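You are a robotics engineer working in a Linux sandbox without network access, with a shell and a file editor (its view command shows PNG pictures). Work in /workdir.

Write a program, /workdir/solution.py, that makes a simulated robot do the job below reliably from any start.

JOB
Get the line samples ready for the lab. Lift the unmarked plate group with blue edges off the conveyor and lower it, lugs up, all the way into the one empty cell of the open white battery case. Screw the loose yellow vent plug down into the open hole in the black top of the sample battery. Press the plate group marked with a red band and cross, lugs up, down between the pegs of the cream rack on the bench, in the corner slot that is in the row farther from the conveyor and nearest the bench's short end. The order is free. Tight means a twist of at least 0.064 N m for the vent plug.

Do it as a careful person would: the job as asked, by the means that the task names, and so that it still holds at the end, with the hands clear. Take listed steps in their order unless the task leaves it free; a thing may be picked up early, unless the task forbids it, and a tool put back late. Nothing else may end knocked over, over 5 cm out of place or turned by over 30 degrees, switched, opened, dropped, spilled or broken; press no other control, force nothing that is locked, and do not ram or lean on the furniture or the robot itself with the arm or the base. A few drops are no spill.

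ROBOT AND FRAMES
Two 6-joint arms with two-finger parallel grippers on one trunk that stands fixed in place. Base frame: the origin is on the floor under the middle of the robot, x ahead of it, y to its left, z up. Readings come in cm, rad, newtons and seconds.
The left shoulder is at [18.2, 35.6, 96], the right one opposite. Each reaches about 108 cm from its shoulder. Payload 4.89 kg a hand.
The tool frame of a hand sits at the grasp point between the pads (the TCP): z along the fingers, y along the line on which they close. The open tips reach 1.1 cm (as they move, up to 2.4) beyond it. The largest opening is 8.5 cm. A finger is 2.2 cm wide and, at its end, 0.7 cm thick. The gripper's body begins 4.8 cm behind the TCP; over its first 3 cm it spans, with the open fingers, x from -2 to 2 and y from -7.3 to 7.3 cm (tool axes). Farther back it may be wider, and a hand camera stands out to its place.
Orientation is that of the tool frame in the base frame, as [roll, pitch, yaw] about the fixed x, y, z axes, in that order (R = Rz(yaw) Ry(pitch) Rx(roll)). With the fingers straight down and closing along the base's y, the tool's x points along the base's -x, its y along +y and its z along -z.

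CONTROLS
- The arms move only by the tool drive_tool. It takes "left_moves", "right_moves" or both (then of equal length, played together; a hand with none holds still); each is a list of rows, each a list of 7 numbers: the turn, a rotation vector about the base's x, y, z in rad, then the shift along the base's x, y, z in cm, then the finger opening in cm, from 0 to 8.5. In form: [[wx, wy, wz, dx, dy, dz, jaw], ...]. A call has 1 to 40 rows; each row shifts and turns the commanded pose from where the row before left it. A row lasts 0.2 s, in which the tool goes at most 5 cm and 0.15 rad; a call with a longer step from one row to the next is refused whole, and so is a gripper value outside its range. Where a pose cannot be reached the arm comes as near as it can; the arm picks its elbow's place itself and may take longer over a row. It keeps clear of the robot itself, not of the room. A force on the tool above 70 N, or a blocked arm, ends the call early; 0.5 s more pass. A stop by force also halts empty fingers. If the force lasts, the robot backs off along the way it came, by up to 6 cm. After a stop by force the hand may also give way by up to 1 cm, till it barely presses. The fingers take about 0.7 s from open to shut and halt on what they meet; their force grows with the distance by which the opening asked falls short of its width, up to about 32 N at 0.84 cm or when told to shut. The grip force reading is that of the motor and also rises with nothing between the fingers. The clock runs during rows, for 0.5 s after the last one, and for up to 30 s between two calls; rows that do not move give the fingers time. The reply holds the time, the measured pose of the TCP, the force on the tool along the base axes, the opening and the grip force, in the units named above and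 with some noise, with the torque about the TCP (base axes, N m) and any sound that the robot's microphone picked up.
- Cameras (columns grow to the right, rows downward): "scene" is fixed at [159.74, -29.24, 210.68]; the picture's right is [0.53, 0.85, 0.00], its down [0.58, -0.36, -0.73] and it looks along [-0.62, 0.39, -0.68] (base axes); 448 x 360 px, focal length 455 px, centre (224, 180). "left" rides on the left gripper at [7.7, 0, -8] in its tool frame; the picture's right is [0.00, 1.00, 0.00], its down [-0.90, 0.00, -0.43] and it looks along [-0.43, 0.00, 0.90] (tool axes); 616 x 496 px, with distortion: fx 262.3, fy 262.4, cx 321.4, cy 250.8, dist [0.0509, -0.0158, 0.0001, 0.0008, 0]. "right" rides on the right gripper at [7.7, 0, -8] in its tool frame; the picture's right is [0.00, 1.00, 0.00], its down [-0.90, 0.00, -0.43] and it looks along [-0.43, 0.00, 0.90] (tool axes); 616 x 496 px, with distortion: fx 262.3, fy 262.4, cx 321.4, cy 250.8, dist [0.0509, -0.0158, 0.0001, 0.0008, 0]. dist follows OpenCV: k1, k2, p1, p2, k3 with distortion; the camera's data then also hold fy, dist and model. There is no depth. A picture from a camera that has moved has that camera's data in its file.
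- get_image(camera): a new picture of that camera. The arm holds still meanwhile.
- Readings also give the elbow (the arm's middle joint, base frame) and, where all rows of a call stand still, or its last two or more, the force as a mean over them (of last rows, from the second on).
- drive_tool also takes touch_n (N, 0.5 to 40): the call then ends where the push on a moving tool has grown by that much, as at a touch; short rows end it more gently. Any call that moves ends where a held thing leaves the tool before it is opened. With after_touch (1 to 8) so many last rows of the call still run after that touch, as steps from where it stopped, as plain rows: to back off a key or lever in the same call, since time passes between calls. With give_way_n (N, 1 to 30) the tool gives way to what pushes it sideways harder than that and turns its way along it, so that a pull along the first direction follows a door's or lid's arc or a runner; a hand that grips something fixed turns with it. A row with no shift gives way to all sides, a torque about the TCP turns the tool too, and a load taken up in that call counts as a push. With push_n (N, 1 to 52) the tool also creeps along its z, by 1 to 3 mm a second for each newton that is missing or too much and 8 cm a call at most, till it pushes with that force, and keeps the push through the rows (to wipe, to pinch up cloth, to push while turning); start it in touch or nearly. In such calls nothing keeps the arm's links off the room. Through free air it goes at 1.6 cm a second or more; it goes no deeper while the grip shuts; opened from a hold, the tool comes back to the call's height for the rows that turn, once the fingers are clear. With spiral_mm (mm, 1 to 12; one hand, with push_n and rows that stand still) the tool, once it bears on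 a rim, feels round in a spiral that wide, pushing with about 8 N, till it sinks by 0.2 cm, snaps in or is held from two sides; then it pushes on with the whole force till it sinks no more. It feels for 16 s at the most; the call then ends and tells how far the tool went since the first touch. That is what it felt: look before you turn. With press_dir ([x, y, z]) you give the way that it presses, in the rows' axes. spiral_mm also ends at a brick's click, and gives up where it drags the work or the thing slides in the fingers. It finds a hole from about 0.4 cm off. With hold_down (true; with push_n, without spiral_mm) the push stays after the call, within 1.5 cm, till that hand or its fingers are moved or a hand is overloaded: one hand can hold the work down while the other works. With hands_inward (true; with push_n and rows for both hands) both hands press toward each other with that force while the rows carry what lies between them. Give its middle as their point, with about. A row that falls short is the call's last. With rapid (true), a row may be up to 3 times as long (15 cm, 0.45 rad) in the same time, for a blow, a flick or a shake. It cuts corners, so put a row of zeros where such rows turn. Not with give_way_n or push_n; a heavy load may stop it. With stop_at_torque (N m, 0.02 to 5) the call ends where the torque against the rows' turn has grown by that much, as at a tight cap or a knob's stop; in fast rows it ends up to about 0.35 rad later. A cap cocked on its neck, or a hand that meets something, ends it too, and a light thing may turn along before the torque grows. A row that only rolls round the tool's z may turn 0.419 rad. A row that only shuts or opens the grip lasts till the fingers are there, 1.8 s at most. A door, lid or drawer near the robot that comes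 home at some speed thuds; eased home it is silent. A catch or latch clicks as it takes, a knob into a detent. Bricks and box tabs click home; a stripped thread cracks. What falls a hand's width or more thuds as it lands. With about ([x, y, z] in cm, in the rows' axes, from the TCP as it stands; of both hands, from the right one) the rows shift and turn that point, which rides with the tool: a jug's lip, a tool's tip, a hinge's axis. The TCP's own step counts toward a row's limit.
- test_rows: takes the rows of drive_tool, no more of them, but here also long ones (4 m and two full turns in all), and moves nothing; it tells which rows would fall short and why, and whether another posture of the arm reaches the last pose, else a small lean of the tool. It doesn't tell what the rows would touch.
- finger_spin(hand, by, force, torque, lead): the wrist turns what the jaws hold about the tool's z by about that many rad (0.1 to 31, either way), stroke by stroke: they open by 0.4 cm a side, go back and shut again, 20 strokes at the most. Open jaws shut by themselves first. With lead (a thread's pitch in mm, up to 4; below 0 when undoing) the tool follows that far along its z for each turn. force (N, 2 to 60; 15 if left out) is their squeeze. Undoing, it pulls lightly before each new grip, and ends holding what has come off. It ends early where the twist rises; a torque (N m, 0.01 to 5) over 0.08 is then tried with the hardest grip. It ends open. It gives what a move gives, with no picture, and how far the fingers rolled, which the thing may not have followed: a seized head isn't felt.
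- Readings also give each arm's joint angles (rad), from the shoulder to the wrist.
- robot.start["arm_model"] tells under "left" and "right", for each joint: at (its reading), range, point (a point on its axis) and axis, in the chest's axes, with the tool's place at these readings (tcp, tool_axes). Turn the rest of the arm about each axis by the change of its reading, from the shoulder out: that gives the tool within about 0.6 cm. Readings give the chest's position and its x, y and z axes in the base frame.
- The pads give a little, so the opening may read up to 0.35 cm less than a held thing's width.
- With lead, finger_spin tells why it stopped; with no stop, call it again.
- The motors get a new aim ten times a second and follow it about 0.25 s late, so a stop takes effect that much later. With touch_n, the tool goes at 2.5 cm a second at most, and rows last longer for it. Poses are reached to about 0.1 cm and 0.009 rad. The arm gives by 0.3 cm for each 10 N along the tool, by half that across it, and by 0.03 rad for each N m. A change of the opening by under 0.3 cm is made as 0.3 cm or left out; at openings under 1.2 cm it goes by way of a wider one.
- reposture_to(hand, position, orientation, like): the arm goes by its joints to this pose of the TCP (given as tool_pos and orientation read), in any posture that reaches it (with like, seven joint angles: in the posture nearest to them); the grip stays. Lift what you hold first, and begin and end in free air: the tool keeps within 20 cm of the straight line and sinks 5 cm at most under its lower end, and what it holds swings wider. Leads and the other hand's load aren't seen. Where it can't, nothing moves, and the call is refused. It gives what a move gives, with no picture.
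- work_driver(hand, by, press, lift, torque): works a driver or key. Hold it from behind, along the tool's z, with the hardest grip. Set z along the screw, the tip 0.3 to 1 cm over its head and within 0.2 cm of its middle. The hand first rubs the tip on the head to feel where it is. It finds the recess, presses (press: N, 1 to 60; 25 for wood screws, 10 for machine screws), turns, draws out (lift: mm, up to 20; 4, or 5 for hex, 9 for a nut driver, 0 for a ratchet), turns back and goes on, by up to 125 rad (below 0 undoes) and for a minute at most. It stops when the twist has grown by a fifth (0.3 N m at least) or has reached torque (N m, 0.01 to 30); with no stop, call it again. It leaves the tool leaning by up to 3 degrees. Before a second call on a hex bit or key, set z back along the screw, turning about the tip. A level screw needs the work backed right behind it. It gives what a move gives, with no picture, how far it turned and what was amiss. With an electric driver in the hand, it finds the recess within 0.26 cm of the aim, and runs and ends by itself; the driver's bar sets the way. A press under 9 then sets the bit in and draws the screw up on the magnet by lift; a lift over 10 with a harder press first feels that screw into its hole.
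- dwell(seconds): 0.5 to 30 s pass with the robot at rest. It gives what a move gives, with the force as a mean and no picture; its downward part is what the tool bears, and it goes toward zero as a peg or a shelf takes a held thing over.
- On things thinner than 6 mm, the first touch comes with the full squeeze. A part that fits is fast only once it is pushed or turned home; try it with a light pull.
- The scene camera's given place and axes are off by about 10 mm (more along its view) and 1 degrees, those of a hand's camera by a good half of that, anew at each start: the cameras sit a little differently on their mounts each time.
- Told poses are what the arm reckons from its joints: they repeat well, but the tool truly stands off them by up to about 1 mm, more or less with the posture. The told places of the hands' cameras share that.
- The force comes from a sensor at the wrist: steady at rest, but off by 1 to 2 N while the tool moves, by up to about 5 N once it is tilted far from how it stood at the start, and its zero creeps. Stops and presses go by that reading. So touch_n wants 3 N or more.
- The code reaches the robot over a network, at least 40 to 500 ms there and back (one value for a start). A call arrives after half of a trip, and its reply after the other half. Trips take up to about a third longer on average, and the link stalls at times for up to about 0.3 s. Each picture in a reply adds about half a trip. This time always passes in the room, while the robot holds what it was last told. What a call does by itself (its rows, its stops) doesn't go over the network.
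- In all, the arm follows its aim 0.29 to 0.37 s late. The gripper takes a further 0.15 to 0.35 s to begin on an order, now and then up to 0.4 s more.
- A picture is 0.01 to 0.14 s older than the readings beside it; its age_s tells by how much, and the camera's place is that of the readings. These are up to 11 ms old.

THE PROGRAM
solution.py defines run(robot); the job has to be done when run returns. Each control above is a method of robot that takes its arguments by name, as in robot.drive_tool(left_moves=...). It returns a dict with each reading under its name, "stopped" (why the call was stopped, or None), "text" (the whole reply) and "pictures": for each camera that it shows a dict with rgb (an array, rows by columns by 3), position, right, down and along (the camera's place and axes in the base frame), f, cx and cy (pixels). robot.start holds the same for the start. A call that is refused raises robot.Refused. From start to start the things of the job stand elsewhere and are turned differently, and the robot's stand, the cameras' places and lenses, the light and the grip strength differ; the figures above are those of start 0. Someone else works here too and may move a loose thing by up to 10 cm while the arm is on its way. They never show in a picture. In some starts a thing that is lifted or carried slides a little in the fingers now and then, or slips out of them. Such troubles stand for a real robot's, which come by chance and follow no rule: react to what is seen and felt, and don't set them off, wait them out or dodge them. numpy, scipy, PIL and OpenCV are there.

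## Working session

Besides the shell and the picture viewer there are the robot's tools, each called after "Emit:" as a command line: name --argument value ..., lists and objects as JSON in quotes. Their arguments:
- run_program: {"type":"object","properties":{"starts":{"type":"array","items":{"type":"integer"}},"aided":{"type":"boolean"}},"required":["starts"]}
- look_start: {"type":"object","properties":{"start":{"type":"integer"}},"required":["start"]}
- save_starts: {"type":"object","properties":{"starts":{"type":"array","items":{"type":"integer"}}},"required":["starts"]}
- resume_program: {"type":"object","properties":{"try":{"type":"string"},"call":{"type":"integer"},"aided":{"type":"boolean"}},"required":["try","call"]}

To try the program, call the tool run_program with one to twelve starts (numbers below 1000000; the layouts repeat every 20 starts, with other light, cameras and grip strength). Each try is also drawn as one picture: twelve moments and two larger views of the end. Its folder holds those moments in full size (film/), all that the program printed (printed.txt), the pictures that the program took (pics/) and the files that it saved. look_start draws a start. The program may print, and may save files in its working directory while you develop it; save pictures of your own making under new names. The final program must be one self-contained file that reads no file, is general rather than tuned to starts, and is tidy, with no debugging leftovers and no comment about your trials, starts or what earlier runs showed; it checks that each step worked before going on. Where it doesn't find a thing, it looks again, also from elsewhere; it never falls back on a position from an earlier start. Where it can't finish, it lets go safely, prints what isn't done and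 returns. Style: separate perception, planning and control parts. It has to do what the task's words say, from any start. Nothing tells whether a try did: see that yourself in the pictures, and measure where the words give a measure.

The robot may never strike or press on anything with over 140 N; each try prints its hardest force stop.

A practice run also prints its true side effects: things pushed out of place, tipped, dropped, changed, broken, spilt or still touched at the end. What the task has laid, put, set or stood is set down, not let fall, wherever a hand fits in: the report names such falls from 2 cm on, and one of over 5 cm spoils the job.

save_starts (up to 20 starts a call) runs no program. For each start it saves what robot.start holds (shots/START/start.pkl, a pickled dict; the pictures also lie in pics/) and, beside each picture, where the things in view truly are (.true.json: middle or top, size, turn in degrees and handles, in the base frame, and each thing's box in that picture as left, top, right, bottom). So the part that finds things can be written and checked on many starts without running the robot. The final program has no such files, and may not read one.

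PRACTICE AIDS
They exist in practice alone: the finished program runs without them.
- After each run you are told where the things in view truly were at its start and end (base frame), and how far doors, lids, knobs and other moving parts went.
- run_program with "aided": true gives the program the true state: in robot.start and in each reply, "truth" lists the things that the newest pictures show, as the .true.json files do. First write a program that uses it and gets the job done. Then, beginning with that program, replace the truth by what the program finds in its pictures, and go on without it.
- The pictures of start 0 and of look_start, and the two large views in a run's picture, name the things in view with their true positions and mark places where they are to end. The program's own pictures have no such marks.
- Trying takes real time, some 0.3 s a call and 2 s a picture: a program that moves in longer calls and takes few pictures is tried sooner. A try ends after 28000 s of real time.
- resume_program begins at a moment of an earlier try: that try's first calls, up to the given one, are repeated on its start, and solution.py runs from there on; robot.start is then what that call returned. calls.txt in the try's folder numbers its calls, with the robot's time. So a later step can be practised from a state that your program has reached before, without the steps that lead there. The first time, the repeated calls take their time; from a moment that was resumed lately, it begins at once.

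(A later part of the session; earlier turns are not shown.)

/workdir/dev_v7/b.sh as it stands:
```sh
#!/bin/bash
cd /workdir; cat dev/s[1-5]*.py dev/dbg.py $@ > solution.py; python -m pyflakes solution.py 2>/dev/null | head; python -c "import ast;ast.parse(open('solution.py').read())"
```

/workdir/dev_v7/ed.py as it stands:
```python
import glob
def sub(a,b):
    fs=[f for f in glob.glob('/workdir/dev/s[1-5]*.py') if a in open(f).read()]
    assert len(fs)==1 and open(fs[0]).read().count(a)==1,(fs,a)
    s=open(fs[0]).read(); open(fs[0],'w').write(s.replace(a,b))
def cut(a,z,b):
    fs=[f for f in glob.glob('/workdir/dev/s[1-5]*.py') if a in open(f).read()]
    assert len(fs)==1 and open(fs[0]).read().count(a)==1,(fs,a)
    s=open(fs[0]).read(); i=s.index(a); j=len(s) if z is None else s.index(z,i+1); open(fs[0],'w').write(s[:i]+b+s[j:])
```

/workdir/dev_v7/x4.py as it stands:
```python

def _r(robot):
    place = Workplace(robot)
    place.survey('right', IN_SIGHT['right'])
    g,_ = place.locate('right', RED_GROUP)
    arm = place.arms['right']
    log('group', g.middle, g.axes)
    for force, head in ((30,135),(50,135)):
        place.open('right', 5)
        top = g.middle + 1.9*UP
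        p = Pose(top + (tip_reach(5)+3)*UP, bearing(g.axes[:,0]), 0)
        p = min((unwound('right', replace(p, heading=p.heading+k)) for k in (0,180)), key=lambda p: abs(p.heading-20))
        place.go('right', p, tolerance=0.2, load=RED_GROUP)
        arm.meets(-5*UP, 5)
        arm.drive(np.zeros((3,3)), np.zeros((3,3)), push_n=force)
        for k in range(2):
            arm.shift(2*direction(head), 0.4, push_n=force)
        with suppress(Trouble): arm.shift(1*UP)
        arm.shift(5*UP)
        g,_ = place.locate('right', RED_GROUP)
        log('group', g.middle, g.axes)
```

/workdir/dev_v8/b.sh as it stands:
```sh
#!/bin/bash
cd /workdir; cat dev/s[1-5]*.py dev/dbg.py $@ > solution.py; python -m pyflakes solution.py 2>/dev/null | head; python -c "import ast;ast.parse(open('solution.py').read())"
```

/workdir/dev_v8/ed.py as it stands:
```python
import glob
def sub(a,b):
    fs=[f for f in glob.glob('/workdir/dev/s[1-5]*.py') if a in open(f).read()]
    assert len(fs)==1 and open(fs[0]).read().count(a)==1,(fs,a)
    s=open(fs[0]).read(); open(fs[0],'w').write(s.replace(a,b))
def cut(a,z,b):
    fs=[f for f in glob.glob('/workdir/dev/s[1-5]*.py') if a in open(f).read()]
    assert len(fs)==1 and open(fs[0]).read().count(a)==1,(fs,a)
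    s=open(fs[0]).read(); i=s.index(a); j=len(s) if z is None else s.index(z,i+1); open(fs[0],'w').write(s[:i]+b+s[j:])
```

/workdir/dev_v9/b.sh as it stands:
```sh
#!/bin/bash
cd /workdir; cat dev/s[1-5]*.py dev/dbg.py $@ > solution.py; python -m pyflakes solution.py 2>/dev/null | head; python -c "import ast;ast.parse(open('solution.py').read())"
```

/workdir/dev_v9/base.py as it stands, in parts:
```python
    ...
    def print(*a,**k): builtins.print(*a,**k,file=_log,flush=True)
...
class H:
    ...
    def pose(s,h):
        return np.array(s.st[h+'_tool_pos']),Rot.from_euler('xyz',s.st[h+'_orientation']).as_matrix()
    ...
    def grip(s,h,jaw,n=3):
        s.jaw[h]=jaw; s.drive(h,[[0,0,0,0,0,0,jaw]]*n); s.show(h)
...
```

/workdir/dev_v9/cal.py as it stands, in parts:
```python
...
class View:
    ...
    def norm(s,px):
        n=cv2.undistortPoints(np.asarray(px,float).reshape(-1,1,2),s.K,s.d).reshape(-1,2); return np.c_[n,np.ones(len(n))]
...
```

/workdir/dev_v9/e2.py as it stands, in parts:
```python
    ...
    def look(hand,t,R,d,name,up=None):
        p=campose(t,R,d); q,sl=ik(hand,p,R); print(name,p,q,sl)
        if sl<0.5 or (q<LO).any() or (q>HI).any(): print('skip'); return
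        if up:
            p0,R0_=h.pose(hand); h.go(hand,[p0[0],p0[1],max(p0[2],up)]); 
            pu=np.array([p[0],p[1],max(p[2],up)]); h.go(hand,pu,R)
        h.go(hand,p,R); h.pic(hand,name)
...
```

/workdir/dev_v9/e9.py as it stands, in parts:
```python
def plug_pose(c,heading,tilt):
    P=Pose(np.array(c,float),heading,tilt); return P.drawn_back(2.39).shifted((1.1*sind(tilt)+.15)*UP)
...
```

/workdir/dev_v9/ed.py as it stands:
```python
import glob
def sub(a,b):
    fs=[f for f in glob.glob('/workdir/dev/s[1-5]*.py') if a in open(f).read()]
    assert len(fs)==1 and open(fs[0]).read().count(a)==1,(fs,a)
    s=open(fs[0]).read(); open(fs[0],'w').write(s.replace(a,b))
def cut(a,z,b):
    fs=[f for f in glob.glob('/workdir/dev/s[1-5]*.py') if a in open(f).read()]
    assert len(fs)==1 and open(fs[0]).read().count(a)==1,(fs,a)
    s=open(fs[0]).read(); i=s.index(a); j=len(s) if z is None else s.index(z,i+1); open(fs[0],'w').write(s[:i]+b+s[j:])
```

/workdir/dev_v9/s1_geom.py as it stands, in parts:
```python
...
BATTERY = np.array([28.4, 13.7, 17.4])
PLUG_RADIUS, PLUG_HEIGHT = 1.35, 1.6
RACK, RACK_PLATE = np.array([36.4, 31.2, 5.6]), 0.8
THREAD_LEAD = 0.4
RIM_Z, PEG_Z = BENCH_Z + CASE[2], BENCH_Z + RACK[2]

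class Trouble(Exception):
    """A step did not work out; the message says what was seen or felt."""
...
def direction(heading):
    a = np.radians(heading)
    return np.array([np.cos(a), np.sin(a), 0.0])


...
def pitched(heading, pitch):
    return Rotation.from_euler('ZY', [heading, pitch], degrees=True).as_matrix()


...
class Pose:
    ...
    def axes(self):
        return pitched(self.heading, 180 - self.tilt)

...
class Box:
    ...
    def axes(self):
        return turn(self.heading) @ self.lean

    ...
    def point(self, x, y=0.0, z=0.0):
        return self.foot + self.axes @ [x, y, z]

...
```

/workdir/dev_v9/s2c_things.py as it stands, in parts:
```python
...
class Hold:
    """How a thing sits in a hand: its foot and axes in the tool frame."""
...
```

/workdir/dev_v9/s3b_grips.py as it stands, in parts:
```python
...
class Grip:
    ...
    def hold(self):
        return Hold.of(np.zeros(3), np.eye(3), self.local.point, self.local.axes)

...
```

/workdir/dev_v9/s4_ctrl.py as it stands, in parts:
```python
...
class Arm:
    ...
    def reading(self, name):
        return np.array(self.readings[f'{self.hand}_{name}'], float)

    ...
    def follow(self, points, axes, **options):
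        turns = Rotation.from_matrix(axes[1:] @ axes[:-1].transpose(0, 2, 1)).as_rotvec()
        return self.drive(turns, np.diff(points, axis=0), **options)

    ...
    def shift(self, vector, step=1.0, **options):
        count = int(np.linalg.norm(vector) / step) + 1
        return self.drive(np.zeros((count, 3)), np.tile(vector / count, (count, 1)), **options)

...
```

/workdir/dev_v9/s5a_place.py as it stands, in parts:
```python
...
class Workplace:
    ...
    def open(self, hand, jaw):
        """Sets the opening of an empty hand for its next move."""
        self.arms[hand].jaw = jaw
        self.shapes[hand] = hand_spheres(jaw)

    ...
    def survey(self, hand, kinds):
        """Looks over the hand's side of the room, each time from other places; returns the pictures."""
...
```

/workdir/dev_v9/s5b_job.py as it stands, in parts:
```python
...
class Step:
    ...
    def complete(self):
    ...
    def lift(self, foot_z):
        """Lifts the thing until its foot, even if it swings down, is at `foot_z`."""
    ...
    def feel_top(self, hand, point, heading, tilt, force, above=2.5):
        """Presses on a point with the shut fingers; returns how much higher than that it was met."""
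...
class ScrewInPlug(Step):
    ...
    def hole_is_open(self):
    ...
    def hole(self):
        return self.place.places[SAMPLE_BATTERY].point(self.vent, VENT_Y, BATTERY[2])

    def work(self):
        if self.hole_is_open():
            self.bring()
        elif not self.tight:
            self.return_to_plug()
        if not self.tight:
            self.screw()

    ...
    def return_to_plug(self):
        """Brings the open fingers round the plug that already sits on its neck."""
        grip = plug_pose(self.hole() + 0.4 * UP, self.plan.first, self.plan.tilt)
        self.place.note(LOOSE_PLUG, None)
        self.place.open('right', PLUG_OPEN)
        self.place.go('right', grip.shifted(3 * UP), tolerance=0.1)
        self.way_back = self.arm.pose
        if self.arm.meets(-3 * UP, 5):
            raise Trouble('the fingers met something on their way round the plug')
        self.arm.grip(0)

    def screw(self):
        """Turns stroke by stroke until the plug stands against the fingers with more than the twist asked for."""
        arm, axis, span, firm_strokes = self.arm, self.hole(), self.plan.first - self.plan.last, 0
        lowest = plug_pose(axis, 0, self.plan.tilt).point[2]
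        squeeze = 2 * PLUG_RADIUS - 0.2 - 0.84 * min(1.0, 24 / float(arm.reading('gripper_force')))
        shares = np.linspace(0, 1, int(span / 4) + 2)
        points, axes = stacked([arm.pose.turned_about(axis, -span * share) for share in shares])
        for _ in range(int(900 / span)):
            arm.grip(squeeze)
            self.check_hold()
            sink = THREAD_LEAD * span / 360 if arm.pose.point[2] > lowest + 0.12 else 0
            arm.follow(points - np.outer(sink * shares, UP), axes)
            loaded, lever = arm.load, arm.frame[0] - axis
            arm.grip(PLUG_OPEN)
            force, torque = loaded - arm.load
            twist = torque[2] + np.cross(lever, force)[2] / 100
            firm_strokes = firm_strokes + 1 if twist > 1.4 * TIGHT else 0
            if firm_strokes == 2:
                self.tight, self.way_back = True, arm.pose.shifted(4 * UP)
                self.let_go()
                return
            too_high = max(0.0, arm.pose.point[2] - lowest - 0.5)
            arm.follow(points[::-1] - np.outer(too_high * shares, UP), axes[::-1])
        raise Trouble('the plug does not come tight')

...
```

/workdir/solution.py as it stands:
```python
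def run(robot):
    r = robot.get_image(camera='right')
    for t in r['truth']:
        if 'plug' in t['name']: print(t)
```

```bash
cd /workdir; grep -B90 "fell 0.9" runs/042_start165/log.txt | sed 's/  */ /g' | cut -c1-200 | head -52; cat dev/x4.py | head -30
```

```text
#69 190 r work/screw/grip [101.76 -43.59 110.6 ] -31/34.8 F [-0.2 0.6 -0.6] T [-0.08 -0.06 0. ] g 3.72 0.0 
#70 194 r work/screw [101.69 -44.27 110.6 ] 19/34.9 F [ 0.4 0.9 -0.3] T [-0.08 0.02 -0.04] g 3.72 0.0 
#71 197 r work/screw/grip [101.68 -44.24 110.6 ] 19/34.9 F [-0.3 2.5 -0.3] T [-0.05 0. -0.04] g 2.68 20.2 
#72 200 r work/screw [101.85 -43.5 110.63] -31/34.8 F [-0.3 2.7 -0.3] T [0.01 0. 0.31] g 2.68 20.9 
#73 202 r work/screw/grip [101.8 -43.62 110.62] -31/34.8 F [ 0. 0.8 -0.5] T [-0.09 -0.04 -0.04] g 3.72 0.0 
#74 204 r let_go/let_go/grip [101.8 -43.62 110.62] -31/34.8 F [ 0.1 0.8 -0.4] T [-0.1 -0.02 -0.04] g 3.72 0.0 
#75 206 r let_go/back_off/move [101.82 -43.59 114.54] -31/34.9 F [ 0.2 0.8 -1. ] T [-0.11 -0.04 -0.05] g 3.72 0.1 
#76 208 r go/reach/move [ 90.55 -32.61 121.79] -36/30.3 F [ 0.4 0.2 -0.7] T [-0.04 0.03 -0.02] g 3.72 0.1 
#78 213 r go/reach/move [ 90.98 -38.89 121.83] 44/29.8 F [ 0.5 0.6 -0.4] T [-0.07 0.02 0.02] g 3.72 0.0 
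 fit refit/fit [18, 19] [ 94.61 -35.52 90. ] 144.1 pitch -0.0 moved [-0.02 0.02 0. ] 0.72/0.64/400 
#80 217 r go/reach/move [ 79.56 -1.27 110.06] -2/14.9 F [ 0.2 -0.1 -0.5] T [0.04 0.02 0.03] g 3.72 0.1 
#82 221 r go/reach/move [ 81.54 -4.43 110.1 ] 68/14.9 F [-0.2 0.4 0. ] T [-0.05 -0.03 0.02] g 3.72 0.0 
 fit refit/fit [20, 21] [97.86 -2.08 90. ] 45.5 pitch -0.0 moved [-0.02 0.08 0. ] 0.53/0.43/280 
#84 224 r go/reach/move [ 49.16 3.81 114.62] 112/10.0 F [ 0.3 0.2 -0.1] T [-0.03 0.06 0.02] g 3.72 0.2 
#86 228 r go/reach/move [ 49.21 3.81 114.63] 47/10.0 F [ 0.2 0.4 -0.2] T [-0.03 0.04 0.03] g 3.72 0.1 
 fit refit/fit [22, 23] [49.12 3.88 90. ] 45.4 pitch -0.0 moved [0.02 0.04 0. ] 0.76/0.68/286 
#88 231 r go/reach/move [ 49.26 4.1 109.05] 45/19.9 F [0.6 0.5 0.3] T [-0.07 0.08 0.03] g 7.0 0.1 
 fit confirm/fit [24] [49.17 3.86 90. ] 45.2 pitch -0.0 moved [ 0.02 -0.04 0. ] 0.69/0.60/136 
#90 236 r take/meets/shift [ 49.36 4.07 101.05] 45/19.9 F [0.5 0.3 0.2] T [-0.03 0.05 0.02] g 7.0 0.1 {'touch_n': 6} 
#91 238 r work/take/grip [ 49.35 4.08 101.06] 45/19.9 F [-1.7 1.6 0.1] T [ 0.07 -0.08 0.02] g 3.88 20.6 
#92 240 r work/lift/move [ 49.36 4.09 104.86] 45/19.9 F [ 0.1 0.3 -12.8] T [ 0.02 -0.05 0.03] g 3.8 18.6 
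#93 243 r go/reach/move [ 55.73 -2.21 104.9 ] 46/20.0 F [ -0.1 0.8 -12. ] T [-0.06 -0.07 0.01] g 3.8 18.8 
#94 245 r go/reach/move [ 62.13 -8.68 110.58] 46/19.9 F [ 0.1 0.7 -12.1] T [-0.05 -0.05 0.01] g 3.8 18.7 
#95 248 r go/reach/move [ 82.83 -1.28 110.63] 46/19.9 F [ -0.2 0.3 -12.1] T [ 0. -0.08 0.01] g 3.8 19.1 
 fit measure_hold/fit_held [25] [82.73 -1.43 99.23] 45.5 pitch -1.0 moved [ 0.14 -0.04 -0.4 ] 0.84/0.57/209 
 fit measure_hold/fit_held [25] [82.73 -1.43 99.23] 45.5 pitch -1.0 moved [ 0.15 -0.04 0.6 ] 0.84/0.57/209 
 fit measure_hold/fit_held [25] [82.73 -1.43 98.33] 45.5 pitch -1.0 moved [ 0.16 -0.04 0.7 ] 0.76/0.16/209 
 fit measure_hold/fit_held [25] [82.8 -1.37 95.7 ] 45.5 pitch -1.3 moved [ 0.22 -0.05 -0.94] 0.61/0.00/214 
 fit measure_hold/fit_held [25] [82.81 -1.37 94.73] 45.5 pitch -1.3 moved [ 0.22 -0.06 -0.9 ] 0.51/0.00/233 
 fit measure_hold/fit_held [25] [ 89.43 5.5 103.52] 45.5 pitch -44.7 moved [ 2.47 0.03 -1.02] 0.45/0.41/24 
 fit measure_hold/fit_held [25] [ 85.52 1.5 100.18] 45.5 pitch -22.9 moved [-1.16 0.02 -0.13] 0.29/0.27/150 
 fit measure_hold/fit_held [25] [82.73 -1.44 99.23] 45.5 pitch -1.0 moved [-2.54 -0.04 -0.6 ] 0.84/0.56/209 
 fit measure_hold/fit_held [25] [ 82.53 -1.65 100.05] 45.5 pitch 1.0 moved [ 2.5 -0.05 0.06] 0.69/0.54/172 
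 fit measure_hold/fit_held [25] [81.5 -2.65 99.62] 45.5 pitch 14.8 moved [ 3.79 -0.02 -0.49] 0.24/0.12/153 
 fit measure_hold/fit_held [25] [ 78.73 -5.52 101.27] 45.6 pitch 33.0 moved [ 2.2 -0.05 -0.17] 0.18/0.07/113 
#97 250 r press_in/reach/move [ 82.92 -1.18 109.41] 45/18.9 F [ 0.4 0.5 -11.6] T [-0.06 0.06 0.02] g 3.8 19.3 
#98 254 r work/press_in/shift [ 82.87 -1.29 105.01] 45/19.1 F [ 0.1 0.3 -12.5] T [-0.02 0.01 0.01] g 3.8 18.8 {'touch_n': 20} TOUCH
 fit measure_hold/fit_held [26] [83.11 -1.11 94.17] 45.4 pitch -2.9 moved [ 0.78 -0.03 0.11] 0.21/0.00/206 
 fit measure_hold/fit_held [26] [83.23 -0.96 92.67] 45.4 pitch -4.6 moved [ 0.94 -0.01 -0.43] 0.28/0.17/201 
 fit measure_hold/fit_held [26] [83.22 -0.98 92.65] 45.4 pitch -4.3 moved [ 0.98 -0.02 0.56] 0.28/0.17/202 
 fit measure_hold/fit_held [26] [83.19 -1.04 91.09] 45.4 pitch -2.9 moved [ 0.88 -0.03 0.03] 0.21/0.10/206 
 fit measure_hold/fit_held [26] [82.34 -1.9 90.4 ] 45.4 pitch 5.9 moved [-0.37 -0.03 0.34] 0.16/0.07/231 
 fit measure_hold/fit_held [26] [87.97 3.8 95.37] 45.5 pitch -36.5 moved [-0.58 -0.04 -1.01] 0.85/0.80/28 
 fit measure_hold/fit_held [26] [87.04 3.23 94.96] 45.5 pitch -33.3 moved [ 1.08 0.22 -0.92] 0.70/0.45/37 
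 fit measure_hold/fit_held [26] [82.22 -1.86 92.95] 45.4 pitch -1.7 moved [-3.1 0.08 -1.19] 0.21/0.12/195 
 fit measure_hold/fit_held [26] [79.7 -4.4 95.01] 45.4 pitch 26.7 moved [-1.43 0.09 -0.12] 0.19/0.18/142 
 fit measure_hold/fit_held [26] [80.67 -3.62 95.23] 45.4 pitch 24.3 moved [ 2.28 -0.05 0.74] 0.24/0.22/130 
 fit measure_hold/fit_held [26] [78.95 -5.58 95.5 ] 45.4 pitch 35.7 moved [ 2.52 -0.2 -0.12] 0.20/0.15/124 
#100 260 l go/reach/move [ 74.51 5.3 117.45] -40/25.0 F [-1. -0.9 1.3] T [ 0.21 -0.11 0.1 ] g 8.52 0.0 
#102 264 l go/reach/move [ 71.93 2.16 112.51] -20/34.9 F [-1.2 -0.8 2. ] T [ 0.2 -0.04 0.11] g 8.52 0.1 
 fit measure_hold/fit_held [27, 28, 29] [82.98 -1.25 94.64] 45.4 pitch -0.8 moved [ 0.51 -0.02 0.54] 0.13/0.00/788 
 fit measure_hold/fit_held [27, 28, 29] [83.42 -0.78 92.75] 45.4 pitch -6.1 moved [ 1.1 -0. -0.47] 0.15/0.10/798 

def _r(robot):
    place = Workplace(robot)
    place.survey('right', IN_SIGHT['right'])
    place.first_places[BLUE_GROUP] = Box(np.array([111,50.6,92]),45,WITH_LUGS)
    place.trace('right', RED_GROUP, np.array([68.7,-12.6,99.]))
    print(RackRedGroup(place).complete())
```

```bash
cd /workdir; head -20 runs/036_*/printed.txt runs/037_*/printed.txt | grep -v "^$" | cut -c1-200 | head -70; sed -n '/class RackRedGroup/,/class LoadBlue/p' runs/036_start100/solution.py; for r in runs/03[89]*/log.txt runs/042*/log.txt; do echo $r $(grep "press_in/shift" $r | sed 's/.*shift \[\([^]]*\)\].*F \[\([^]]*\)\].*/\1 \2/' | awk '{printf "%s(%s) ",$3,$6}'); done
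```

```text
==> runs/036_start100/printed.txt <==
The job is done.
==> runs/036_start101/printed.txt <==
The job is done.
==> runs/036_start102/printed.txt <==
Trying to press the red-marked plate group into the rack: the group met a peg on its way to the slot.
The job is done.
==> runs/036_start103/printed.txt <==
The job is done.
==> runs/036_start104/printed.txt <==
The job is done.
==> runs/036_start105/printed.txt <==
The job is done.
==> runs/036_start106/printed.txt <==
The job is done.
==> runs/036_start107/printed.txt <==
Trying to screw the vent plug into the sample battery: the right hand stopped in row 14 (right hand): the held thing left the tool; the commanded pose is now the measured one.
Trying to screw the vent plug into the sample battery: the right hand stopped in row 11 (right hand): the held thing left the tool; the commanded pose is now the measured one.
The job is done.
==> runs/036_start108/printed.txt <==
The job is done.
==> runs/036_start109/printed.txt <==
Trying to press the red-marked plate group into the rack: the right hand fell 0.4 cm short of its aim.
Trying to press the red-marked plate group into the rack: the group does not show at the bottom of its slot.
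Trying to press the red-marked plate group into the rack: no grip reaches the red-marked plate group as it stands or lies.
Trying to press the red-marked plate group into the rack: no grip reaches the red-marked plate group as it stands or lies.
Trying to press the red-marked plate group into the rack: no grip reaches the red-marked plate group as it stands or lies.
Trying to lower the blue-edged plate group into the case: the left hand stopped in row 9 (left hand): the held thing left the tool; the commanded pose is now the measured one.
Trying to press the red-marked plate group into the rack: no grip reaches the red-marked plate group as it stands or lies.
Trying to press the red-marked plate group into the rack: no grip reaches the red-marked plate group as it stands or lies.
Trying to press the red-marked plate group into the rack: no grip reaches the red-marked plate group as it stands or lies.
Trying to press the red-marked plate group into the rack: no grip reaches the red-marked plate group as it stands or lies.
Trying to press the red-marked plate group into the rack: no grip reaches the red-marked plate group as it stands or lies.
Not done: press the red-marked plate group into the rack.
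==> runs/036_start110/printed.txt <==
The job is done.
==> runs/036_start111/printed.txt <==
Trying to press the red-marked plate group into the rack: the right hand stopped in row 10 (right hand): the held thing left the tool; the commanded pose is now the measured one.
Trying to lower the blue-edged plate group into the case: the left hand stopped in row 10 (left hand): the held thing left the tool; the commanded pose is now the measured one.
The job is done.
==> runs/037_start102/printed.txt <==
Trying to press the red-marked plate group into the rack: the right hand stopped in row 8 (right hand): the held thing left the tool; the commanded pose is now the measured one.
Trying to press the red-marked plate group into the rack: the right hand stopped in row 5 (right hand): the held thing left the tool; the commanded pose is now the measured one.
Trying to put the red-marked plate group back: the right hand stopped in row 1 (right hand): the held thing left the tool; the commanded pose is now the measured one.
The job is done.
==> runs/037_start107/printed.txt <==
The job is done.
==> runs/037_start109/printed.txt <==
Trying to screw the vent plug into the sample battery: the right hand stopped in row 4 (right hand): the held thing left the tool; the commanded pose is now the measured one.
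Trying to screw the vent plug into the sample battery: no grip reaches the loose vent plug as it stands or lies.
Trying to press the red-marked plate group into the rack: the right hand fell 0.6 cm short of its aim.
Trying to press the red-marked plate group into the rack: the right hand stopped in row 6 (right hand): the held thing left the tool; the commanded pose is now the measured one.
Trying to press the red-marked plate group into the rack: the red-marked plate group does not show in the hand as it should.
Trying to put the red-marked plate group back: the right hand stopped in row 19 (right hand): the held thing left the tool; the commanded pose is now the measured one.
Trying to press the red-marked plate group into the rack: the red-marked plate group does not go in.
Trying to put the red-marked plate group back: the right hand stopped in row 6 (right hand): the held thing left the tool; the commanded pose is now the measured one.
Trying to press the red-marked plate group into the rack: the red-marked plate group was not found.
Trying to press the red-marked plate group into the rack: the red-marked plate group was not found.
Trying to press the red-marked plate group into the rack: the red-marked plate group was not found.
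Trying to press the red-marked plate group into the rack: the red-marked plate group was not found.
Trying to press the red-marked plate group into the rack: the red-marked plate group was not found.
Trying to press the red-marked plate group into the rack: the red-marked plate group was not found.
Not done: press the red-marked plate group into the rack.
class RackRedGroup(GroupStep):
    title = 'press the red-marked plate group into the rack'
    kind, held_model = RED_GROUP, RED_GROUP_MODEL + BLUE_GROUP_MODEL
    slot, pressed = None, False

    def find_slot(self):
        """The rack is screwed to the bench, so one close look at it is enough."""
        place = self.place
        if place.conveyor is None:
            place.locate('left', BLUE_GROUP)
        rack, _ = place.locate('right', PEG_RACK, lambda box: rack_slot(box, place.conveyor).foot)
        return rack_slot(rack, place.conveyor)

    def plan_for(self, group):
        return plan_transfer('right', BENCH_GRIPS, both_ways(group), both_ways(self.slot), self.obstacles())

    def work(self):
        if self.pressed:
            return
        place, rim_z = self.place, BENCH_Z + RACK[2]
        self.slot = self.slot or self.find_slot()
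        move = self.prepare()
        slot = move.target
        self.take(move, 8)
        self.lift(rim_z + 4)
        self.cross_pegs(slot, rim_z)
        self.enter(slot, rim_z)
        self.arm.shift((slot.foot[2] - self.held()[0][2] - 1.5) * UP, 0.5, touch_n=20)
        place.note(RED_GROUP, slot)
        self.way_back = self.arm.pose.shifted(8 * UP)
        self.let_go(6.0)
        self.pressed = True

    def cross_pegs(self, slot, rim_z):
        """The group passes so low over the pegs that it cannot fall on them and topple."""
        beside = beside_rack(slot, self.place.places[PEG_RACK])
        self.carry(self.over(beside, rim_z + 4))
        fit = self.fit_held([self.place.picture('right')])
        if fit.samples < 120 or fit.score < 0.6:
            fit = self.fit_held(self.side_views() + [self.place.picture('right')])
            self.place.park('left')
        self.correct_hold(fit)
        self.way_back = self.arm.pose
        self.arm.reach([self.over(beside, rim_z + 0.8)], 1.0)
        if self.arm.meets(self.over(slot, rim_z + 0.8).point - self.arm.pose.point, 4, 0.5):
            raise Trouble('the group met a peg on its way to the slot')

    def check(self):
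        place, slot = self.place, self.slot
        views = place.look('right', slot.point(0, 0, 2), 27, 0, (-30, 40), place.screens())
        fit = fit_edges(views, RED_GROUP_MODEL, slot.foot, slot.axes, [0.8, 0.8, 1.5, 0, 0, 0])
        self.pressed = RED_GROUP.convincing(fit) and np.linalg.norm(fit.point - slot.foot) < 0.6
        if not self.pressed:
            place.trace('right', RED_GROUP, slot.point(0, 0, RACK[2]))
            raise Trouble('the group does not show at the bottom of its slot')


class LoadBlueGroup(GroupStep):
runs/038_start112/log.txt 101.83(-8.3)
runs/038_start113/log.txt 101.82(-7.6)
runs/038_start114/log.txt 101.76(-6.3)
runs/038_start116/log.txt 101.78(-7.4)
runs/038_start117/log.txt 101.88(-7.1)
runs/038_start118/log.txt 101.73(-7.4)
runs/038_start119/log.txt 102.35(-8.3)
runs/038_start121/log.txt 102.05(-7.2)
runs/038_start122/log.txt 105.84(-5.9)
runs/038_start124/log.txt 101.82(-9.2)
runs/038_start129/log.txt 101.82(-5.6) 106.75(-11.7) 106.05(-7.6) 107.62(-12.3) 106.02(-7.4) 108.11(-13.) 101.84(-8.3) 107.48(-11.6) 105.98(-9.3) 108.15(-12.4) 101.75(-7.5) 106.77(-12.6) 105.97(-8.6) 107.96(-12.9) 105.95(-8.2) 107.9(-13.) 101.8(-8.6) 107.81(-13.) 101.78(-7.4) 106.04(-12.4) 101.84(-8.4) 106.61(-13.2) 106.05(-8.) 107.88(-12.7) 101.87(-6.1) 106.88(-13.4) 105.9(-9.8) 107.39(-12.3) 101.88(-8.4) 105.96(-12.6) 101.82(-7.3)
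runs/038_start135/log.txt 105.6(-9.3)
runs/039_start140/log.txt 102.12(-6.1)
runs/039_start141/log.txt 102.16(-7.4)
runs/039_start142/log.txt 102.26(-9.3)
runs/039_start143/log.txt 102.35(-6.9)
runs/039_start144/log.txt 101.85(-7.5)
runs/039_start145/log.txt 101.79(-6.)
runs/039_start146/log.txt 101.81(-8.2)
runs/039_start147/log.txt 101.83(-6.9)
runs/039_start148/log.txt 101.99(-7.9)
runs/039_start149/log.txt 101.72(-8.6)
runs/039_start150/log.txt
runs/039_start151/log.txt 101.7(-3.1)
runs/042_start160/log.txt 101.88(-8.3)
runs/042_start161/log.txt 101.83(-7.5)
runs/042_start162/log.txt 101.91(-6.4)
runs/042_start163/log.txt 101.85(-8.)
runs/042_start164/log.txt 101.82(-7.5)
runs/042_start165/log.txt 105.01(-12.5) 109.79(-12.5) 101.99(-6.8)
runs/042_start166/log.txt 101.83(-10.6)
runs/042_start167/log.txt 102.16(-8.1)
runs/042_start168/log.txt 102.24(-5.9)
runs/042_start169/log.txt 101.81(-6.)
runs/042_start170/log.txt 101.76(-10.1)
runs/042_start171/log.txt 101.81(-6.8)
```

```bash
cd /workdir; python - <<'E'
exec(open('/workdir/dev/ed.py').read())
sub('''        lowest = plug_pose(axis, 0, self.plan.tilt).point[2]
        squeeze = 2 * PLUG_RADIUS - 0.2 - 0.84 * min(1.0, 24 / float(arm.reading('gripper_force')))
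''','''        level = plug_pose(axis + PLUG_TRAVEL * UP, 0, self.plan.tilt).point[2]
        squeeze = 2 * PLUG_RADIUS - 0.2 - 0.84 * min(1.0, 24 / float(arm.reading('gripper_force')))
        if arm.pose.point[2] < level - 0.15:        # finger tips that rub on the lid would feign a twist
            arm.grip(PLUG_OPEN)
            arm.shift((level - arm.pose.point[2]) * UP)
''')
sub('''            sink = THREAD_LEAD * span / 360 if arm.pose.point[2] > lowest + 0.12 else 0
            arm.follow(points - np.outer(sink * shares, UP), axes)
''','''            arm.follow(points, axes)
''')
sub('''            too_high = max(0.0, arm.pose.point[2] - lowest - 0.5)
''','''            too_high = max(0.0, arm.pose.point[2] - level - 0.1)
''')
sub('''THREAD_LEAD = 0.4
''','')
sub('''PLUG_RADIUS, PLUG_HEIGHT = 1.35, 1.6
''','''PLUG_RADIUS, PLUG_HEIGHT = 1.35, 1.6
PLUG_TRAVEL = 0.35                           # so far the thread draws a plug down
''')
sub('''self.hole() + 0.4 * UP, self.plan.first''','''self.hole() + PLUG_TRAVEL * UP, self.plan.first''')
sub('''        if self.hole_is_open():
            raise Trouble('the hole is still open')
''','''        """The hole has to show a plug, and its top has to be felt as low as that of the plug next to it."""
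        if self.hole_is_open():
            raise Trouble('the hole is still open')
        battery, heading = self.place.places[SAMPLE_BATTERY], (self.plan.first + self.plan.last) / 2
        tops = [battery.point(x, VENT_Y, BATTERY[2] + PLUG_HEIGHT) for x in sorted(CELL_X, key=lambda x: abs(x - self.vent))]
        own, next_one = (self.feel_top('right', top, heading, self.plan.tilt, 4) for top in tops[:2])
        print('FELT', own, next_one, own - next_one)
        self.tight = own - next_one < PLUG_TRAVEL / 2
        if not self.tight:
            raise Trouble(f'the plug stands {own - next_one:.1f} cm higher than the one next to it')
''')
E
cat > dev/x5.py <<'E'

_go=Workplace.go
def _r(robot):
    place = Workplace(robot)
    place.survey('right', IN_SIGHT['right'])
    place.first_places[BLUE_GROUP] = Box(place.places[PEG_RACK].foot+46.55*direction(45)+32.95*direction(135)+2*UP,45,WITH_LUGS)
    step=ScrewInPlug(place); lift=step.lift
    b=place.places[SAMPLE_BATTERY].foot
    theta={81:7,71:14,70:22}.get(int(round(b[0]-.1)),0) if b[1]>-24 else 0
    print('THETA',theta,b)
    def cocked(z):
        lift(z); step.lift=lift
        R=pitched(0,-theta); c=np.array([0,0,.8])
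        step.hold=Hold(step.hold.point+step.hold.axes@(c-R@c),step.hold.axes@R)
    step.lift=cocked
    print(step.complete())
    r=robot.get_image(camera='right')
    place.look('right',step.hole(),24,0,[0],[])
    print([t for t in _st['truth'] if 'plug' in t['name'] and np.linalg.norm(t['centre']-step.hole())<3])
E
dev/b.sh dev/x5.py; grep -n "THREAD_LEAD" solution.py
```

```text
(no output)
```

Emit:
run_program --starts '[0,1,3,5]' --aided true

```text
start 0: the program ran to its end; ended at 170 s after 73 calls; force stops 0; side effects: none; picture: runs/044_start0/film.png
truly, at the start (base frame, cm): plate group middle [107.5, 61.2, 99.5], turned 45.0 degrees; dry sample battery middle [80.9, -18.7, 99.6], turned 54.0 degrees; red-crossed plate group middle [42.5, 4.3, 97.5], turned 45.0 degrees; fourth rack slot top [82.7, 5.7, 90.8], turned 45.0 degrees; vent plug middle [70.4, -13.8, 108.2], turned 54.0 degrees; vent plug middle [74.1, -16.5, 108.2], turned 54.0 degrees; white plate group middle [60.7, 12.6, 97.9], turned 135.0 degrees; vent plug middle [62.9, 2.1, 90.8], turned 45.0 degrees; vent plug middle [77.8, -19.1, 108.2], turned 54.0 degrees; white plate group middle [63.9, 15.8, 97.9], turned 135.0 degrees
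truly, at the end (base frame, cm): plate group middle [107.5, 61.2, 99.5], turned 45.0 degrees; dry sample battery middle [80.9, -18.7, 99.6], turned 54.0 degrees; red-crossed plate group middle [42.5, 4.3, 97.5], turned 45.0 degrees; fourth rack slot top [82.7, 5.7, 90.8], turned 45.0 degrees; vent plug middle [88.8, -27.1, 108.2], turned 38.0 degrees; vent plug middle [85.1, -24.4, 108.2], turned 54.0 degrees; vent plug middle [81.5, -21.8, 108.2], turned 54.0 degrees; vent plug middle [77.8, -19.1, 108.2], turned 54.0 degrees; vent plug middle [74.1, -16.5, 108.2], turned 54.0 degrees; vent plug middle [70.4, -13.8, 108.2], turned 54.0 degrees; rubber stamp middle [106.1, -28.2, 93.9], turned 45.0 degrees
THETA 7 [ 80.95 -18.72  90.  ]
FELT 0.02630572143580423 0.04630572143580025 -0.01999999999999602
True
[{'name': 'vent plug', 'centre': [88.8, -27.1, 108.2], 'size': [2.7, 2.7, 1.6], 'yaw': 38.0, 'tilt': 0, 'foot_top_z': [107.4, 109.0]}]

start 1: the program ran to its end; ended at 208 s after 93 calls; force stops 0; side effects: none; picture: runs/044_start1/film.png
truly, at the start (base frame, cm): plate group middle [107.5, 54.1, 99.5], turned 45.0 degrees; dry sample battery middle [70.9, -23.1, 99.6], turned 89.0 degrees; red-crossed plate group middle [43.6, -1.7, 97.5], turned 45.0 degrees; fourth rack slot top [82.7, -1.4, 90.8], turned 45.0 degrees; vent plug middle [59.5, -25.1, 108.2], turned 89.0 degrees; vent plug middle [64.1, -25.2, 108.2], turned 89.0 degrees; vent plug middle [68.6, -25.3, 108.2], turned 89.0 degrees; vent plug middle [73.2, -25.4, 108.2], turned 89.0 degrees; vent plug middle [77.7, -25.5, 108.2], turned 89.0 degrees; vent plug middle [62.9, -5.0, 90.8], turned 45.0 degrees; white plate group middle [61.7, 6.6, 97.9], turned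 135.0 degrees; white plate group middle [64.9, 9.8, 97.9], turned 135.0 degrees
truly, at the end (base frame, cm): plate group middle [107.5, 54.1, 99.5], turned 45.0 degrees; dry sample battery middle [70.9, -23.1, 99.6], turned 89.0 degrees; red-crossed plate group middle [43.6, -1.7, 97.5], turned 45.0 degrees; fourth rack slot top [82.7, -1.4, 90.8], turned 45.0 degrees; vent plug middle [82.3, -25.5, 108.2], turned 59.0 degrees; vent plug middle [77.7, -25.5, 108.2], turned 89.0 degrees; vent plug middle [73.2, -25.4, 108.2], turned 89.0 degrees; vent plug middle [68.6, -25.3, 108.2], turned 89.0 degrees; vent plug middle [64.1, -25.2, 108.2], turned 89.0 degrees; vent plug middle [59.5, -25.1, 108.2], turned 89.0 degrees; rubber stamp middle [107.2, -34.2, 93.9], turned 45.0 degrees
truly, parts that move: top bench drawer slides from 0 (shut) to 380 (open) mm: 0 at the start, 0 to 0 on the way, 0 at the end
THETA 14 [ 70.91 -23.11  90.  ]
Trying to screw the vent plug into the sample battery: no free way for the right hand.
FELT 0.03971613815973285 0.029716138159741945 0.009999999999990905
True
[{'name': 'vent plug', 'centre': [82.3, -25.5, 108.2], 'size': [2.7, 2.7, 1.6], 'yaw': 59.0, 'tilt': 0, 'foot_top_z': [107.4, 109.0]}]

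start 3: the program ran to its end; ended at 189 s after 72 calls; force stops 0; side effects: none; picture: runs/044_start3/film.png
truly, at the start (base frame, cm): plate group middle [100.4, 61.2, 99.5], turned 45.0 degrees; dry sample battery middle [70.5, -19.2, 99.6], turned -105.0 degrees; red-crossed plate group middle [36.5, 5.4, 97.5], turned 45.0 degrees; fourth rack slot top [75.7, 5.6, 90.8], turned 45.0 degrees; vent plug middle [64.5, -15.3, 108.2], turned -105.0 degrees; vent plug middle [68.9, -16.5, 108.2], turned -105.0 degrees; vent plug middle [73.3, -17.7, 108.2], turned -105.0 degrees; white plate group middle [54.7, 13.6, 97.9], turned 135.0 degrees
truly, at the end (base frame, cm): plate group middle [100.4, 61.2, 99.5], turned 45.0 degrees; dry sample battery middle [70.5, -19.2, 99.6], turned -105.0 degrees; red-crossed plate group middle [36.5, 5.4, 97.5], turned 45.0 degrees; fourth rack slot top [75.7, 5.6, 90.8], turned 45.0 degrees; vent plug middle [60.1, -14.1, 108.2], turned 4.0 degrees; vent plug middle [64.5, -15.3, 108.2], turned -105.0 degrees; vent plug middle [68.9, -16.5, 108.2], turned -105.0 degrees; vent plug middle [73.3, -17.7, 108.2], turned -105.0 degrees; vent plug middle [77.7, -18.9, 108.2], turned -105.0 degrees; vent plug middle [82.0, -20.1, 108.2], turned -105.0 degrees; white plate group middle [54.7, 13.6, 97.9], turned 135.0 degrees; white plate group middle [57.9, 16.8, 97.9], turned 135.0 degrees; white plate group middle [61.1, 20.0, 97.9], turned 135.0 degrees; empty battery case middle [62.7, 21.6, 98.0], turned 135.0 degrees
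truly, parts that move: top bench drawer slides from 0 (shut) to 380 (open) mm: 0 at the start, 0 to 0 on the way, 0 at the end
THETA 22 [ 70.53 -19.1   90.  ]
FELT 0.046364791498319846 0.05636479149832496 -0.010000000000005116
True
[{'name': 'vent plug', 'centre': [60.1, -14.1, 108.2], 'size': [2.7, 2.7, 1.6], 'yaw': 4.0, 'tilt': 0, 'foot_top_z': [107.4, 109.0]}]

start 5: the program ran to its end; ended at 186 s after 76 calls; force stops 0; side effects: none; picture: runs/044_start5/film.png
truly, at the start (base frame, cm): plate group middle [107.5, 54.1, 99.5], turned 45.0 degrees; dry sample battery middle [94.6, -35.5, 99.6], turned 54.0 degrees; red-crossed plate group middle [49.1, 3.9, 97.5], turned 45.0 degrees; fourth rack slot top [82.7, -1.4, 90.8], turned 45.0 degrees
truly, at the end (base frame, cm): plate group middle [107.5, 54.1, 99.5], turned 45.0 degrees; dry sample battery middle [94.6, -35.5, 99.6], turned 54.0 degrees; red-crossed plate group middle [49.1, 3.9, 97.5], turned 45.0 degrees; fourth rack slot top [82.7, -1.4, 90.8], turned 45.0 degrees; vent plug middle [98.8, -41.3, 108.2], turned 54.0 degrees; vent plug middle [95.1, -38.6, 108.2], turned 54.0 degrees; vent plug middle [102.5, -44.0, 108.2], turned 132.0 degrees; vent plug middle [91.5, -36.0, 108.2], turned 54.0 degrees; vent plug middle [87.8, -33.3, 108.2], turned 54.0 degrees; vent plug middle [84.1, -30.6, 108.2], turned 54.0 degrees; rubber stamp middle [112.8, -28.7, 93.9], turned 45.0 degrees
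truly, parts that move: top bench drawer slides from 0 (shut) to 380 (open) mm: 0 at the start, 0 to 0 on the way, 0 at the end; gauge jaw slides from 27 (shut) to 0 (open) mm: 0 at the start, 0 to 0 on the way, 0 at the end
THETA 0 [ 94.6  -35.41  90.  ]
FELT 0.003740184358946408 -0.006259815641058708 0.010000000000005116
True
[{'name': 'vent plug', 'centre': [102.5, -44.0, 108.2], 'size': [2.7, 2.7, 1.6], 'yaw': 132.0, 'tilt': 0, 'foot_top_z': [107.4, 109.0]}]
```

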